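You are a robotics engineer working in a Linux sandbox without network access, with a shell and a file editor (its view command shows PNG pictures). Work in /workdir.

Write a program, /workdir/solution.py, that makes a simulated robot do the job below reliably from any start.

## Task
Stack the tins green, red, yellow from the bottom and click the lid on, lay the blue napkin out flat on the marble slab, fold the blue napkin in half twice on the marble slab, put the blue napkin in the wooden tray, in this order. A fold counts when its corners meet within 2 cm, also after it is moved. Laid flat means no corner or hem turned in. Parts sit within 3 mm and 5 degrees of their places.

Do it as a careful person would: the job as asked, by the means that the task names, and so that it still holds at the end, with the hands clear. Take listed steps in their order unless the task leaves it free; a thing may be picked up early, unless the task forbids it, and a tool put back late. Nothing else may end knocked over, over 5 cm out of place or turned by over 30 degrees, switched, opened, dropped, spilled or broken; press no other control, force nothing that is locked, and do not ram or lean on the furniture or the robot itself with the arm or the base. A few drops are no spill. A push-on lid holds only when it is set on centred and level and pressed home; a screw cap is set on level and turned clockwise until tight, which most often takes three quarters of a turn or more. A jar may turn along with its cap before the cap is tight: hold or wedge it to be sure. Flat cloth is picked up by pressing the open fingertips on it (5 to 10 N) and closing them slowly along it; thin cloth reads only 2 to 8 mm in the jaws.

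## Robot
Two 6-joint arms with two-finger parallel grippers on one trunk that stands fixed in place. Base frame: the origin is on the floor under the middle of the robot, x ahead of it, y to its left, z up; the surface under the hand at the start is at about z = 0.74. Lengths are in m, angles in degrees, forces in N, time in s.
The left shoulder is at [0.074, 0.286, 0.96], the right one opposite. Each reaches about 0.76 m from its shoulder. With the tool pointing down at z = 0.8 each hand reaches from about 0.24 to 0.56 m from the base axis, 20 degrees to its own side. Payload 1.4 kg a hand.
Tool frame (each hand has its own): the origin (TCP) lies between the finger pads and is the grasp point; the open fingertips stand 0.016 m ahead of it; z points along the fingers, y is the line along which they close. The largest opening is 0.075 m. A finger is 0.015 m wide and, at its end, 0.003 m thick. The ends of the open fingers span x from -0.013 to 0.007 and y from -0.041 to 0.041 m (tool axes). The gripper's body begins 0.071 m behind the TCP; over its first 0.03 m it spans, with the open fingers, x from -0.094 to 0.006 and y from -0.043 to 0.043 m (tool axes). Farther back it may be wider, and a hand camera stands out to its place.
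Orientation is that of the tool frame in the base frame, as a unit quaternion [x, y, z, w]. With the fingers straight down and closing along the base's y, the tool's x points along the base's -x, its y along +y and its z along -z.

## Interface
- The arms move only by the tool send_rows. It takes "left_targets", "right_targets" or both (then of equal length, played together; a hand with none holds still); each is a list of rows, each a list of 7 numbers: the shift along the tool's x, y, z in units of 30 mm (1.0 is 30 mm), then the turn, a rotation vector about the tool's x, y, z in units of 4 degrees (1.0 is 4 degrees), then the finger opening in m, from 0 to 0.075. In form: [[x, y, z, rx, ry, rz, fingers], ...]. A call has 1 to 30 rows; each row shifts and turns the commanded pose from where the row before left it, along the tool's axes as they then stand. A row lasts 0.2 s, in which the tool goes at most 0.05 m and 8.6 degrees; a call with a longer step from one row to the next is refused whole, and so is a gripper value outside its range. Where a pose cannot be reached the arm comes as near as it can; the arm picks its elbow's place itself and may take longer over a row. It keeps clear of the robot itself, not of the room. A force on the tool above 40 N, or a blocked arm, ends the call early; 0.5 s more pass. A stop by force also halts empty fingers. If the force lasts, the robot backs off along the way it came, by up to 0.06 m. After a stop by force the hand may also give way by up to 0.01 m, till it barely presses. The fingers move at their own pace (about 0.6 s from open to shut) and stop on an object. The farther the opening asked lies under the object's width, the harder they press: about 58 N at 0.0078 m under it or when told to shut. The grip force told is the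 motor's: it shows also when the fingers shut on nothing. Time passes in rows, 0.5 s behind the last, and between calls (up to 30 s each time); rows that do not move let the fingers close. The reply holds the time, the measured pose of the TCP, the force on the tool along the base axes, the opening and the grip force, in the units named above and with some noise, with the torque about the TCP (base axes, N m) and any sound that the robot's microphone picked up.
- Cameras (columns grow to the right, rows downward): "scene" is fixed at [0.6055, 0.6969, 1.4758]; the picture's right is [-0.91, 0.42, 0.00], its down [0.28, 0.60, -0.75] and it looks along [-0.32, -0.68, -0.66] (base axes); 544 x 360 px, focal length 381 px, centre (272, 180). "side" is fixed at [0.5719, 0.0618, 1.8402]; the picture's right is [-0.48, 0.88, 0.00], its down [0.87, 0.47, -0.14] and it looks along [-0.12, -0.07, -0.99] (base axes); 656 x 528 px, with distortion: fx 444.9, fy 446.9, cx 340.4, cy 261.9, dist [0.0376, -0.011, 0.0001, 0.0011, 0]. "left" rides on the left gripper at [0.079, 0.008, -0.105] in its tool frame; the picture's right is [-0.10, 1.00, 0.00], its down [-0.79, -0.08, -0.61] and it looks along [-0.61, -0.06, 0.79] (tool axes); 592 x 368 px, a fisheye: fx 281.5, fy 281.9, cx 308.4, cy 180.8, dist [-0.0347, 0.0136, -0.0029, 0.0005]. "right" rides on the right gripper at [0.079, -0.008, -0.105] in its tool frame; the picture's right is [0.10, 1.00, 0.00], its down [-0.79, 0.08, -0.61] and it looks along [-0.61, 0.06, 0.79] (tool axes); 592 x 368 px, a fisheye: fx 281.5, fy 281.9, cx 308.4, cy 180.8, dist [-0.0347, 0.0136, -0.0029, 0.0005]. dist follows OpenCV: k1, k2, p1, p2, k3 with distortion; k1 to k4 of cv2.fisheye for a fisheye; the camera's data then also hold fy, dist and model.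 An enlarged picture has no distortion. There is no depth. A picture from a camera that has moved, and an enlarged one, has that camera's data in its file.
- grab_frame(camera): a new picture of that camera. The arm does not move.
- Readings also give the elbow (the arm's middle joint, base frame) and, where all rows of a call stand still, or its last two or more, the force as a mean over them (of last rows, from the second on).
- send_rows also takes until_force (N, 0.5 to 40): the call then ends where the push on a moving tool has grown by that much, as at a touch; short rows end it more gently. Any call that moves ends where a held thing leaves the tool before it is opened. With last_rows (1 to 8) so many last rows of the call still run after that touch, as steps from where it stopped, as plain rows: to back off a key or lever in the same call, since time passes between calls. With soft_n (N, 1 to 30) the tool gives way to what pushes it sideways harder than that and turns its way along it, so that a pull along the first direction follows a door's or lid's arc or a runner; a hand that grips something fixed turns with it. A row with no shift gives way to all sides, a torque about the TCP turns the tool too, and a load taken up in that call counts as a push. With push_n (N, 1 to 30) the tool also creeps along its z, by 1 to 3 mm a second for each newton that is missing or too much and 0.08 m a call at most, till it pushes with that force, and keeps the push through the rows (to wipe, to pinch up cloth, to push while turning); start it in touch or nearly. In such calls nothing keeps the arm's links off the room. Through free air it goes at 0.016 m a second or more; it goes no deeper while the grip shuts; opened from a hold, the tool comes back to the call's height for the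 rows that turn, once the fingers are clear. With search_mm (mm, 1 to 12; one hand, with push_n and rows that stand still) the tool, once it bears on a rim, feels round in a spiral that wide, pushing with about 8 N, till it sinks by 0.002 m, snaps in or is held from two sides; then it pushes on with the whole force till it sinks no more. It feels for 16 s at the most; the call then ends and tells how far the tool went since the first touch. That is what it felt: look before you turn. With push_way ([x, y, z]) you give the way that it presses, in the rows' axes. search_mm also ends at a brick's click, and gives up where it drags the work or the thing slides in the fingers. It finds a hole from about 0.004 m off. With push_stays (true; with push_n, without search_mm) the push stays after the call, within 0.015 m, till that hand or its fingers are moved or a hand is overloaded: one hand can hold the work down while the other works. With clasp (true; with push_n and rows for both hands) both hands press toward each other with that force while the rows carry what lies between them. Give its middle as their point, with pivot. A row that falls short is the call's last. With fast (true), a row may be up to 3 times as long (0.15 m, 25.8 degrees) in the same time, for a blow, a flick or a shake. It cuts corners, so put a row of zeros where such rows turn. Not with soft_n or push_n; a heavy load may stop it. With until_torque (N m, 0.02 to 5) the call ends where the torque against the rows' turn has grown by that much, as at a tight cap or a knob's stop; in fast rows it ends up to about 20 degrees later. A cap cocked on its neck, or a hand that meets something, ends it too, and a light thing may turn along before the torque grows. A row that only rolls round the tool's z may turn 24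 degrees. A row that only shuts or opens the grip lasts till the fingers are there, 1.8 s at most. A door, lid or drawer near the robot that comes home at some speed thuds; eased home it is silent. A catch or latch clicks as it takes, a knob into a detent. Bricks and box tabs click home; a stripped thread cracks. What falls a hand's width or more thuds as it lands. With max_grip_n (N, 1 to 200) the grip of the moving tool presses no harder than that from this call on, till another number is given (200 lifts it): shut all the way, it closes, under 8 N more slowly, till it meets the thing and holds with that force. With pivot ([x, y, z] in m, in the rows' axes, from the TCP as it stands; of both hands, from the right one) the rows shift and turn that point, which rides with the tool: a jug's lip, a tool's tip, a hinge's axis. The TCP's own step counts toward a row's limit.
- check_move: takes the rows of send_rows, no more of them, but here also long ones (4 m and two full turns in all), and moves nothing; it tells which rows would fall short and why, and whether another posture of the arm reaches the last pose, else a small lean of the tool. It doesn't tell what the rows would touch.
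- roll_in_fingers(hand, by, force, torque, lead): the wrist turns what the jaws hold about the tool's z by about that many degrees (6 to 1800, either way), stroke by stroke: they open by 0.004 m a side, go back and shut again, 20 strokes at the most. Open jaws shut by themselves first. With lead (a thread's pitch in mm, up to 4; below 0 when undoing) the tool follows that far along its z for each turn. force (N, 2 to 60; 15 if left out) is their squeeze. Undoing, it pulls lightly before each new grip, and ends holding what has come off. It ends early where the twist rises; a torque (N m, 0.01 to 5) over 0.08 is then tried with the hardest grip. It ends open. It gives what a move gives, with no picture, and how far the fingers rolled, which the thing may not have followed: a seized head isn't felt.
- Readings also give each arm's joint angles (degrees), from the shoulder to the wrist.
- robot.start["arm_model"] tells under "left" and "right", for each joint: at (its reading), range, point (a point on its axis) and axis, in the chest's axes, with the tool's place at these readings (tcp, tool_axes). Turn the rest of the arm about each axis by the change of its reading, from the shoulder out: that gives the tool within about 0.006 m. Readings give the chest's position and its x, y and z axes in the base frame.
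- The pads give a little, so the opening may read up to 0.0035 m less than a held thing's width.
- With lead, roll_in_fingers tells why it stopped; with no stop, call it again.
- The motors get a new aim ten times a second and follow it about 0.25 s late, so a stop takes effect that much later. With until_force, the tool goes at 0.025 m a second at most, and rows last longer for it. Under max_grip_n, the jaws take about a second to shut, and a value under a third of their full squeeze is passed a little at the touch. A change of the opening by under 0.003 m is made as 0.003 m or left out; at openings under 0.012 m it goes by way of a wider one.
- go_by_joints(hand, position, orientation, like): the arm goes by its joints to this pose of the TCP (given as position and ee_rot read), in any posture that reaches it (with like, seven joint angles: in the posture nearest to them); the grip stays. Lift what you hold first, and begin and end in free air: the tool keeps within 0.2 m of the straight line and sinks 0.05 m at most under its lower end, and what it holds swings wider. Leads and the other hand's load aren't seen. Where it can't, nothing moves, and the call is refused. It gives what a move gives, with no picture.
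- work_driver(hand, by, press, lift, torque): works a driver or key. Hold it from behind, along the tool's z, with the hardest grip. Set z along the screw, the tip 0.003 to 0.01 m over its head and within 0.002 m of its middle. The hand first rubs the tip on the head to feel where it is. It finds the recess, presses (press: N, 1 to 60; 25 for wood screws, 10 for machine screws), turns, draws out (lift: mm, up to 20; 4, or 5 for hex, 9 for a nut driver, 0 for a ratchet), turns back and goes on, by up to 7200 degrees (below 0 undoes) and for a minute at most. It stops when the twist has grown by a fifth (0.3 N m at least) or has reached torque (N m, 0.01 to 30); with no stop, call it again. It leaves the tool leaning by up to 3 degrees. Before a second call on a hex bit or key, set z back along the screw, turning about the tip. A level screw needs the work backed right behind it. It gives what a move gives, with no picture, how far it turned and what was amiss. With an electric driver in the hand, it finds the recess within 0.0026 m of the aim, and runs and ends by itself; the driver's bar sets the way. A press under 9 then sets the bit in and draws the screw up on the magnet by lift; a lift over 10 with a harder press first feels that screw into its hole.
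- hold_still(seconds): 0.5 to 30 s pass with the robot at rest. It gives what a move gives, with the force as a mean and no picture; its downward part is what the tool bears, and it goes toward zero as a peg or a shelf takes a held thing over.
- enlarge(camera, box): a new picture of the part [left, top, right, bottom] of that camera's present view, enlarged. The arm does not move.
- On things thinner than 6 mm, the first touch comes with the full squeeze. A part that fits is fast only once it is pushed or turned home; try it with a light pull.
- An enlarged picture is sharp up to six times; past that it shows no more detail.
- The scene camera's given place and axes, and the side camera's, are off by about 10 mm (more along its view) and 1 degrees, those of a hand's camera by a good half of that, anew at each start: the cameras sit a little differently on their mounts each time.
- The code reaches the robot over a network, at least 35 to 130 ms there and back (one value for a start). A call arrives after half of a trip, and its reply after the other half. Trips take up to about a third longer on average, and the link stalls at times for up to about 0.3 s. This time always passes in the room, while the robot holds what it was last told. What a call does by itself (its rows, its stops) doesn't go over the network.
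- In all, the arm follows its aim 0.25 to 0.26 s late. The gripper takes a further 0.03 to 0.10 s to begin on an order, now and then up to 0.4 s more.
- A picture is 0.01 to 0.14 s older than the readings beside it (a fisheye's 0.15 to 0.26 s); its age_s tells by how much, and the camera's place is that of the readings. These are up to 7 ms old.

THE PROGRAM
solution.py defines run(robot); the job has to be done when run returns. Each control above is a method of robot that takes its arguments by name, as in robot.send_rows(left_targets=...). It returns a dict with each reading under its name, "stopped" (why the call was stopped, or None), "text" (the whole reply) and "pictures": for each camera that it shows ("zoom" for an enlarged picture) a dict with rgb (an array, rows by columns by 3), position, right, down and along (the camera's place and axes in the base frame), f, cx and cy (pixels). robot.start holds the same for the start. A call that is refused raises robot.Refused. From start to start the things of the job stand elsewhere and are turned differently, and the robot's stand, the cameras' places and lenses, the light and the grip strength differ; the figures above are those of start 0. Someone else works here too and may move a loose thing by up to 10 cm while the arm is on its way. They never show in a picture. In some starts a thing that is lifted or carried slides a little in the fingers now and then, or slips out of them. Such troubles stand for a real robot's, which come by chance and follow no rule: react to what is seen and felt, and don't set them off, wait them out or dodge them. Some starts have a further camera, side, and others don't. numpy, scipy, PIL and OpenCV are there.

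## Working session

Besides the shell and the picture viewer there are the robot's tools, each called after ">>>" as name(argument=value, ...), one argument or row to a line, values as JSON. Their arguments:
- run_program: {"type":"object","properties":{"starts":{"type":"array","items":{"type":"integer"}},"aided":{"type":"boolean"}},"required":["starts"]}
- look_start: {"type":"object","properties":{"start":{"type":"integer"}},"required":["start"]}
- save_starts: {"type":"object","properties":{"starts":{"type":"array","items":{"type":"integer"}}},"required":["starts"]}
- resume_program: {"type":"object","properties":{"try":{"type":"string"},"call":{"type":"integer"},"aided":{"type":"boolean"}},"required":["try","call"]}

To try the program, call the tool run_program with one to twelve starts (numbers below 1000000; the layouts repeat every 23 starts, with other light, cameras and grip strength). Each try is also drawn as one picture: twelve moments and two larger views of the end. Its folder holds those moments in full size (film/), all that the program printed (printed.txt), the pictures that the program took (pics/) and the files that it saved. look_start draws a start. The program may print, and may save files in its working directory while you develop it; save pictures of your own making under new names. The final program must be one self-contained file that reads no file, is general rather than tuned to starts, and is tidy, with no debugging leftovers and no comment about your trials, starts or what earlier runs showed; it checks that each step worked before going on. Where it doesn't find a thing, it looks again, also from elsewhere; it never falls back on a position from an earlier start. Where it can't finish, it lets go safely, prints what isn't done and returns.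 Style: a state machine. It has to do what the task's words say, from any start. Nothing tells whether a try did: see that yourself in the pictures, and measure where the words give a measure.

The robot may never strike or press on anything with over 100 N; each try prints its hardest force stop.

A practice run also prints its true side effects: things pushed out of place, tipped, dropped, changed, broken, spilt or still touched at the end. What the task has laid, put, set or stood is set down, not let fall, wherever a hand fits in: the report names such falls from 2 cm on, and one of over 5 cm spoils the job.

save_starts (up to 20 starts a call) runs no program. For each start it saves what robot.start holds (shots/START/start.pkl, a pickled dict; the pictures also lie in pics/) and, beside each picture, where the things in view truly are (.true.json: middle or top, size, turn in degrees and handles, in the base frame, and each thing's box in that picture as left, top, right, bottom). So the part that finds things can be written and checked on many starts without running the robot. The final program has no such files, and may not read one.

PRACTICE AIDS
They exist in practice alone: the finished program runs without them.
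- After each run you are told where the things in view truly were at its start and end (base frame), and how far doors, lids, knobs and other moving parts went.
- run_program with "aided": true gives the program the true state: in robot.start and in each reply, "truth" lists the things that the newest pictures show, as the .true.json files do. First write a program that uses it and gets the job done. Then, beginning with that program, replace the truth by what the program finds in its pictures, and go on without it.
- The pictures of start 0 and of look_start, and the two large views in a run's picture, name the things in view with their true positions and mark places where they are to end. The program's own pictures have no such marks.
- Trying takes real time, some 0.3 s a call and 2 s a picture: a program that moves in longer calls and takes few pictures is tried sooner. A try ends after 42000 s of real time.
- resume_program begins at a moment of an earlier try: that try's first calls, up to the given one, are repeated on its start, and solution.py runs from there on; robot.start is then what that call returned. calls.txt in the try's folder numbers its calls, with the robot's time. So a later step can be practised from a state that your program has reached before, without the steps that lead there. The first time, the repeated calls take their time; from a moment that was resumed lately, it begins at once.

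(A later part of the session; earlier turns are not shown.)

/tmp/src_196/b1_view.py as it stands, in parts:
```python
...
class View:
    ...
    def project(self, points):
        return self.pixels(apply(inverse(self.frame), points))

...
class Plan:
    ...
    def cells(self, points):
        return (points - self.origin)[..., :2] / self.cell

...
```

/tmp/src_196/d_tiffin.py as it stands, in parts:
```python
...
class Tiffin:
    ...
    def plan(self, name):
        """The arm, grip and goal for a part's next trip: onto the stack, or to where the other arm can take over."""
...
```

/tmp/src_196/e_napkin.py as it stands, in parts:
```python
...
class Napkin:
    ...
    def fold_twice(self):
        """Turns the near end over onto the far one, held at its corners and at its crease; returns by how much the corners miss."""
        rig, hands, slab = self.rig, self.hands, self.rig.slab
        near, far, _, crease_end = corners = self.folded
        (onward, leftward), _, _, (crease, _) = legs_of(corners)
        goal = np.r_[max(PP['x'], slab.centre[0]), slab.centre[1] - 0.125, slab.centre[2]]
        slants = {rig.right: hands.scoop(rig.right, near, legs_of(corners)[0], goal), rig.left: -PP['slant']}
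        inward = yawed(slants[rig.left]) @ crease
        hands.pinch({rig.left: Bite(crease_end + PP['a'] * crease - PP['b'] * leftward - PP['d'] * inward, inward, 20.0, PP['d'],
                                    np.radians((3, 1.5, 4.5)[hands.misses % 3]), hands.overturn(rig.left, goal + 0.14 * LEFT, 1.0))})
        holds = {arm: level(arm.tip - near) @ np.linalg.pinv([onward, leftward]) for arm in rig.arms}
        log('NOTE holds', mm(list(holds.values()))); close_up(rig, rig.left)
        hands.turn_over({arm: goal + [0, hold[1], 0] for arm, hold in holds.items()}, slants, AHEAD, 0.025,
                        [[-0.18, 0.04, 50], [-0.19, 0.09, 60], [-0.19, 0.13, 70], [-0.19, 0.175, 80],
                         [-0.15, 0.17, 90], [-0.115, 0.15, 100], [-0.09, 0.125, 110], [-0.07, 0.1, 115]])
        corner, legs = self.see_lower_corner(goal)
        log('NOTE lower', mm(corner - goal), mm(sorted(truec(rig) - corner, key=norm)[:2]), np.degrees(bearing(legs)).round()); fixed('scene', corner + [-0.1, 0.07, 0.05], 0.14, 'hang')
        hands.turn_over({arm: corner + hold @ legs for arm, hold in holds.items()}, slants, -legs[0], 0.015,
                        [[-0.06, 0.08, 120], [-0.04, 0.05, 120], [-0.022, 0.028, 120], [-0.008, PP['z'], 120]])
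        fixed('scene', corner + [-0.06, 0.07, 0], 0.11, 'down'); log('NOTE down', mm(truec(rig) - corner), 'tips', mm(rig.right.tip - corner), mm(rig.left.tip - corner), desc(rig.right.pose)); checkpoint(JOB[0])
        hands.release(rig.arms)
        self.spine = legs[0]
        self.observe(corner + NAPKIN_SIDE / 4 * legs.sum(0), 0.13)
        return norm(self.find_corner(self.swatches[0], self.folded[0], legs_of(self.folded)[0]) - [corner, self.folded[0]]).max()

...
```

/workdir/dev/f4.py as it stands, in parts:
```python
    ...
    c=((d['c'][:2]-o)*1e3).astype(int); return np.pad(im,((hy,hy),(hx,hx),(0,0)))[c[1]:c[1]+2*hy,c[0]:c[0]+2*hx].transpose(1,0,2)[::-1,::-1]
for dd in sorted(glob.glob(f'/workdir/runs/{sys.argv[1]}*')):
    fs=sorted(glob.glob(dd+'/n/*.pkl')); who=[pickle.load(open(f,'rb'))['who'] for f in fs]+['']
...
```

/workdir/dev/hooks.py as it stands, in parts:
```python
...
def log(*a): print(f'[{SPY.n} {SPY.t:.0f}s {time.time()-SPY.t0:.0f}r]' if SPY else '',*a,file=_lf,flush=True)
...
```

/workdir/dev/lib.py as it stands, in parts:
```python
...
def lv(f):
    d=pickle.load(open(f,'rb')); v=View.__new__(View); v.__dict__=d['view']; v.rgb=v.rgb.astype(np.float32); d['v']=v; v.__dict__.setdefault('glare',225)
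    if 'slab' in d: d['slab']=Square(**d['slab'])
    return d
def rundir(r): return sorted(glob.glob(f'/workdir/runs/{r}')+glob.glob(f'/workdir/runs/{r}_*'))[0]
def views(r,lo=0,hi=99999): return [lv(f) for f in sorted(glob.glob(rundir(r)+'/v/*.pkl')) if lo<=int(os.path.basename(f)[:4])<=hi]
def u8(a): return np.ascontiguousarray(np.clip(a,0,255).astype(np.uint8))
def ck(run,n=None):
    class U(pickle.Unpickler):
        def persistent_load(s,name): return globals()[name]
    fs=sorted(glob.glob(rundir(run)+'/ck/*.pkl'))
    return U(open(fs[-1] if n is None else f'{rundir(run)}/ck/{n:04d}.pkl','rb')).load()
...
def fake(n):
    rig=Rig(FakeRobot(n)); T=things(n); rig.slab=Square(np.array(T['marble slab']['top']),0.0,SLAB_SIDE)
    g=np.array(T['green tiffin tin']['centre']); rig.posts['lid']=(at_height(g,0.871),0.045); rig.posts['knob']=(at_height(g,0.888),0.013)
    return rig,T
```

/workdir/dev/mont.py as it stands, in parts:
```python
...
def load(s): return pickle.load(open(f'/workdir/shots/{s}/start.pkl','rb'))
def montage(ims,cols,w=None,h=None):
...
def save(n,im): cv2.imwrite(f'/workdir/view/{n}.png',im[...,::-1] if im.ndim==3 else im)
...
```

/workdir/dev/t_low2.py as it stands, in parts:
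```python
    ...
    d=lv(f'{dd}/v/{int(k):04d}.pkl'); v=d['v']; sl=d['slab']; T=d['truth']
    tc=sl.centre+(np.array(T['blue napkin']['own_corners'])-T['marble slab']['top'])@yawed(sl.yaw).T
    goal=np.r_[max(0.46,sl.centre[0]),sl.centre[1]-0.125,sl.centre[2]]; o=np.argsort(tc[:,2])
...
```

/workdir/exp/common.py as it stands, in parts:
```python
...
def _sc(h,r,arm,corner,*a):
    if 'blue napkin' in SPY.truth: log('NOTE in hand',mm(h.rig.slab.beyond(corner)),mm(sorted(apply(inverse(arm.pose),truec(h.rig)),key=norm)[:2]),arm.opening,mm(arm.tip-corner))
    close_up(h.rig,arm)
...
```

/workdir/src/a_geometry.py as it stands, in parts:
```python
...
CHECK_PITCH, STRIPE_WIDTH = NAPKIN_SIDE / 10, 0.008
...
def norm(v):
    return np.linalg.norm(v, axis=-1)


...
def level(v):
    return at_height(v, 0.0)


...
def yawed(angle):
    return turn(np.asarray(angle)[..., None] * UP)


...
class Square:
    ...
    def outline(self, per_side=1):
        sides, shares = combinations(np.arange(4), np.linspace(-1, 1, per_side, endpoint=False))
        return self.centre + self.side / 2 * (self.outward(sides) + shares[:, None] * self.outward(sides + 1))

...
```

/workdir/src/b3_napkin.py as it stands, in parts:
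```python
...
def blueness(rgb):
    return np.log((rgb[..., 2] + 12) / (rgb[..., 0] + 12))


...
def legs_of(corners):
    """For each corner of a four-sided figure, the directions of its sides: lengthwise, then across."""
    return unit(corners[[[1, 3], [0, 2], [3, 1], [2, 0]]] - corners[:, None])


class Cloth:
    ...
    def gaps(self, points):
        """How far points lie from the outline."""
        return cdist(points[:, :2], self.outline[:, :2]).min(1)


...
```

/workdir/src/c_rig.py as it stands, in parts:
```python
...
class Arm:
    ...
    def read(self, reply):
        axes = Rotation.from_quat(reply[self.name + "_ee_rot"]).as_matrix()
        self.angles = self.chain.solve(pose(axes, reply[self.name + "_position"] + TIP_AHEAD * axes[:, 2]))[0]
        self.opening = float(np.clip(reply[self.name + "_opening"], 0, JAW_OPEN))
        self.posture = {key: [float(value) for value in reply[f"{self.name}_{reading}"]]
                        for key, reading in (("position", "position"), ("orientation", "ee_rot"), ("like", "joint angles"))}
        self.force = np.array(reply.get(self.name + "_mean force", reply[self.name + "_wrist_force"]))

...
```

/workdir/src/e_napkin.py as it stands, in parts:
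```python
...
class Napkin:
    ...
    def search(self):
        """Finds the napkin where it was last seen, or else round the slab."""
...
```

```bash
cd /workdir && cat > dev/t_str.py <<'E'
import glob,re,sys,numpy as np
R=[]
for d in sum([sorted(glob.glob(f'/workdir/runs/{a}*')) for a in sys.argv[1:]],[]):
    r=l=None; first=True; sh=None
    L=open(d+'/log.txt').read().splitlines(); st=''
    for x in L:
        m=re.search(r"drawn \[\('(\w+)', ([\d.]+)",x)
        if m and st=='draw_out': r=float(m[2])
        if m and st=='stretch': l=float(m[2])
        m=re.search(r"seen draw_out \d share ([\d.]+)",x)
        if m: sh=float(m[1])
        m=re.search(r"seen stretch \d share ([\d.]+)",x)
        if m: s2=float(m[1])
        m=re.search(r"STATE -> (\w+)",x)
        if m:
            if st=='stretch' and m[1]!='find_napkin': R.append((r,l,sh,s2,m[1] not in('draw_out','fetch'),first)); first=False
            st=m[1]
R=np.array(R,float); print(len(R),R[:,4].mean(),'first',R[R[:,5]>0,4].mean())
for j,name,edges in((0,'right',[0,1.65,1.95,2.35,2.9,4,20]),(1,'left',[0,1.65,1.95,2.35,2.9,4,20]),(2,'share',[0,.23,.27,.31,.35,.4,1])):
    for a,b in zip(edges,edges[1:]):
        s=(R[:,j]>=a)&(R[:,j]<b); print(name,a,b,s.sum(),R[s,4].mean().round(2) if s.any() else '',R[s,3].mean().round(2) if s.any() else '')
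s=(R[:,0]<2.35)&(R[:,1]<2.35); print(s.sum(),R[s,4].mean(),R[~s,4].mean())
s=(R[:,0]<2.35)&(R[:,1]>=2.35); print(s.sum(),R[s,4].mean())
s=(R[:,0]>=2.35)&(R[:,1]<2.35); print(s.sum(),R[s,4].mean())
E
ls runs | cut -c1-3 | uniq -c | awk '$1>=8' | tail -8; python3 dev/t_str.py 221 212
```

```text
      8 012
     12 111
     12 119
     12 155
     12 221
70 0.5285714285714286 first 0.5
right 0 1.65 11 0.73 0.64
right 1.65 1.95 25 0.68 0.59
right 1.95 2.35 11 0.64 0.58
right 2.35 2.9 6 0.5 0.52
right 2.9 4 8 0.0 0.36
right 4 20 9 0.22 0.43
left 0 1.65 4 0.75 0.65
left 1.65 1.95 33 0.58 0.58
left 1.95 2.35 10 0.7 0.6
left 2.35 2.9 6 0.67 0.53
left 2.9 4 6 0.33 0.43
left 4 20 11 0.18 0.41
share 0 0.23 9 0.33 0.45
share 0.23 0.27 17 0.41 0.45
share 0.27 0.31 11 0.82 0.58
share 0.31 0.35 11 0.64 0.64
share 0.35 0.4 10 0.5 0.56
share 0.4 1 12 0.5 0.6
34 0.7352941176470589 0.3333333333333333
13 0.5384615384615384
13 0.3076923076923077
```

```bash
cd /workdir/dev && cat t_tip.py && python3 t_tip.py 221 2>&1 | tail -30 | cut -c1-200
```

```text
from lib import *
import re
mm=lambda x:(np.array(x)*1e3).round().astype(int).tolist()
out=[]
for dd in sum([sorted(glob.glob(f'/workdir/runs/{a}*')) for a in sys.argv[1:]],[]):
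  for k in re.findall(r'\[(\d+) [^\]]*\] NOTE flat',open(dd+'/log.txt').read()):
    job,T=ck(os.path.basename(dd),int(k)); c=job.napkin.cloth; N=pickle.load(open(f'{dd}/n/{int(k):04d}.pkl','rb')); im=cv2.imdecode(N['im'],1); co=c.corners; tc=N['true'][cdist(co,N['true']).argmin(1)]
    for i in range(4):
        L=legs_of(co)[i]; g=np.arange(-12,38,0.34)/1000; P=co[i]+np.dstack(np.meshgrid(g,g))@L
        p=cv2.remap(im,c.plan.cells(P).astype(np.float32),None,cv2.INTER_CUBIC); inv=np.linalg.pinv(L)
        X=lambda q:tuple(((level(q-co[i])@inv*1e3+12)/0.34).astype(int).tolist())
        for q in c.outline: cv2.circle(p,X(q),1,(255,0,0),-1)
        cv2.circle(p,X(tc[i]),3,(0,255,0),-1); e=norm(level(tc[i]-co[i]))
        cv2.putText(p,f'{dd[-2:]}@{k}.{i} e{mm(e)} z{mm(tc[i,2]-job.rig.slab.centre[2])} g{mm(c.gaps(co[i:i+1]))[0]}',(1,143),0,0.37,(255,255,0),1)
        out.append((e,p))
out.sort(key=lambda o:-o[0]); save('v',montage([o[1] for o in out[:60]],12))
```

View /workdir/view/v.png

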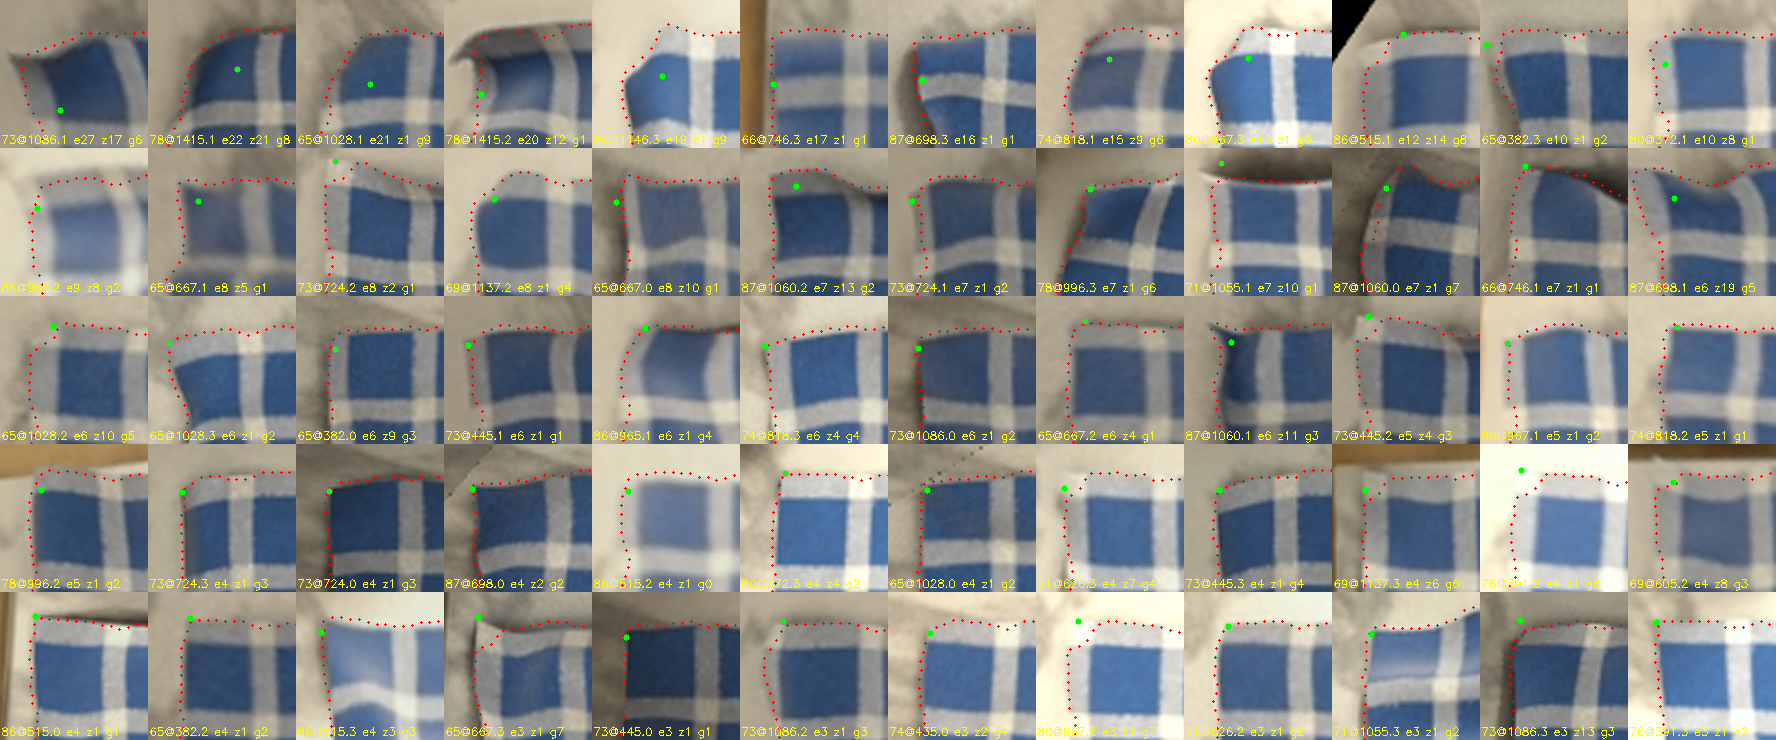

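```bash
cd /workdir/dev && cat > t_tip2.py <<'E'
from lib import *
import re
mm=lambda x:(np.array(x)*1e3).round().astype(int).tolist()
out=[]
def ideal(pale,g):
    inside=g>0; stripe=((g+(0 if pale else STRIPE_WIDTH))%CHECK_PITCH)<STRIPE_WIDTH
    return inside,stripe
for dd in sum([sorted(glob.glob(f'/workdir/runs/{a}*')) for a in sys.argv[1:]],[]):
  for k in re.findall(r'\[(\d+) [^\]]*\] NOTE flat',open(dd+'/log.txt').read()):
    job,T=ck(os.path.basename(dd),int(k)); c=job.napkin.cloth; N=pickle.load(open(f'{dd}/n/{int(k):04d}.pkl','rb')); im=cv2.imdecode(N['im'],1); co=c.corners; tc=N['true'][cdist(co,N['true']).argmin(1)]
    B=np.clip(blueness(im.astype(np.float32)),-0.18,0.3).astype(np.float32)
    S=lambda P:cv2.remap(B,c.plan.cells(P).astype(np.float32),None,cv2.INTER_LINEAR)
    ht=lambda inward:np.median(S((c.outline[c.inward@inward>0.9]+0.004*inward)[None]))
    for i in range(4):
        L=legs_of(co)[i]; pale=[ht(l)<ht(-l) for l in L]; fs=[]
        for hi in(24,36):
            g=np.arange(-4,hi)/1000+0.0005; (i0,s0),(i1,s1)=ideal(pale[0],g),ideal(pale[1],g)
            t=np.where(i0[None]&i1[:,None],np.array([0.3,0,-0.15])[s0[None]*1+s1[:,None]],-0.17).astype(np.float32)
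            G=np.arange(-7,hi+3)/1000+0.0005; p=S(co[i]+np.dstack(np.meshgrid(G,G))@L)
            fs.append(cv2.matchTemplate(cv2.GaussianBlur(p,(0,0),1.5),cv2.GaussianBlur(t,(0,0),1.8),cv2.TM_CCOEFF_NORMED).max())
        out.append((mm(norm(level(tc[i]-co[i]))),f'{dd[-2:]}@{k}.{i}',sum(pale),mm(c.gaps(co[i:i+1]))[0],*np.round(np.array(fs,float),2)))
out.sort(reverse=True)
for j in range(0,len(out),4): print(' | '.join(' '.join(map(str,o)) for o in out[j:j+4]))
E
python3 t_tip2.py 221
```

```text
27 73@1086.1 1 6 0.95 0.81 | 22 78@1415.1 1 8 0.92 0.87 | 21 65@1028.1 1 9 0.91 0.91 | 20 78@1415.2 2 1 0.98 0.89
19 80@1146.3 1 9 0.91 0.92 | 17 66@746.3 1 1 0.75 0.63 | 16 87@698.3 1 1 0.77 0.68 | 15 74@818.1 1 6 0.95 0.92
13 80@967.3 1 6 0.93 0.9 | 12 86@515.1 2 8 0.99 0.97 | 10 80@372.1 1 1 0.98 0.97 | 10 65@382.3 2 2 0.75 0.66
9 86@965.2 2 2 0.99 0.97 | 8 73@724.2 2 1 0.96 0.93 | 8 69@1137.2 1 4 0.98 0.98 | 8 65@667.1 0 1 0.89 0.87
8 65@667.0 1 1 0.95 0.9 | 7 87@1060.2 1 2 0.98 0.9 | 7 87@1060.0 1 7 0.86 0.7 | 7 78@996.3 1 6 0.84 0.59
7 73@724.1 1 2 0.94 0.86 | 7 71@1055.1 2 1 0.9 0.72 | 7 66@746.1 1 1 0.97 0.96 | 6 87@698.1 1 5 0.62 0.67
6 87@1060.1 0 3 0.81 0.56 | 6 86@965.1 1 4 0.97 0.97 | 6 74@818.3 1 4 0.99 0.97 | 6 73@445.1 1 1 0.96 0.91
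6 73@1086.0 0 2 0.97 0.97 | 6 65@667.2 1 1 0.99 0.98 | 6 65@382.0 1 3 0.99 0.99 | 6 65@1028.3 1 2 0.97 0.93
6 65@1028.2 2 5 1.0 0.99 | 5 80@967.1 1 2 0.97 0.92 | 5 78@996.2 2 2 0.92 0.81 | 5 74@818.2 0 1 0.95 0.97
5 73@445.2 2 3 0.99 0.97 | 4 87@698.0 0 2 0.95 0.93 | 4 86@515.3 0 3 0.92 0.91 | 4 86@515.2 1 0 0.97 0.97
4 86@515.0 1 1 0.99 0.99 | 4 80@372.3 1 2 1.0 0.99 | 4 76@391.2 2 6 0.97 0.97 | 4 73@724.3 1 3 0.89 0.74
4 73@724.0 0 3 0.98 0.98 | 4 73@445.3 1 4 0.95 0.9 | 4 71@626.3 2 4 0.99 0.99 | 4 69@605.2 2 3 0.99 0.98
4 69@1137.3 2 6 1.0 0.99 | 4 65@382.2 1 2 0.99 0.99 | 4 65@1028.0 0 2 0.94 0.94 | 3 86@965.3 1 2 0.99 0.96
3 80@967.2 2 7 0.99 0.98 | 3 80@372.2 2 6 0.99 0.99 | 3 76@391.3 1 2 0.99 0.98 | 3 76@391.1 1 2 0.98 0.93
3 74@435.2 1 1 0.99 0.99 | 3 74@435.1 2 5 0.99 0.99 | 3 74@435.0 1 4 0.99 0.99 | 3 73@445.0 0 1 0.99 0.98
3 73@1086.3 1 3 0.98 0.96 | 3 73@1086.2 2 3 0.96 0.97 | 3 71@626.2 1 2 0.99 0.98 | 3 71@1055.3 0 2 0.85 0.77
3 69@605.1 1 1 0.99 0.97 | 3 65@667.3 2 7 0.99 0.97 | 2 87@1060.3 2 6 1.0 0.99 | 2 86@965.0 0 1 0.99 0.98
2 80@372.0 0 2 0.94 0.92 | 2 80@1146.2 2 4 0.99 0.98 | 2 80@1146.1 1 2 0.98 0.92 | 2 78@996.1 1 1 0.98 0.97
2 78@1415.3 1 3 0.99 0.96 | 2 74@818.0 2 9 0.99 0.99 | 2 74@435.3 0 1 0.97 0.98 | 2 71@1055.0 1 1 0.98 0.96
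2 69@605.0 0 1 0.99 0.98 | 2 69@1137.1 0 0 0.98 0.98 | 2 69@1137.0 1 2 1.0 0.98 | 2 66@746.2 2 5 1.0 0.99
2 65@382.1 0 1 0.94 0.94 | 1 80@967.0 0 1 0.97 0.94 | 1 80@1146.0 0 2 0.99 0.97 | 1 78@1415.0 0 0 0.99 0.98
1 76@391.0 0 0 0.99 0.98 | 1 71@626.1 0 2 0.99 0.98 | 1 71@626.0 1 2 0.99 0.99 | 1 69@605.3 1 2 0.99 0.97
1 66@746.0 0 1 0.99 0.97 | 0 87@698.2 2 6 0.99 0.99 | 0 78@996.0 0 1 1.0 0.98 | 0 71@1055.2 1 2 0.96 0.97
```

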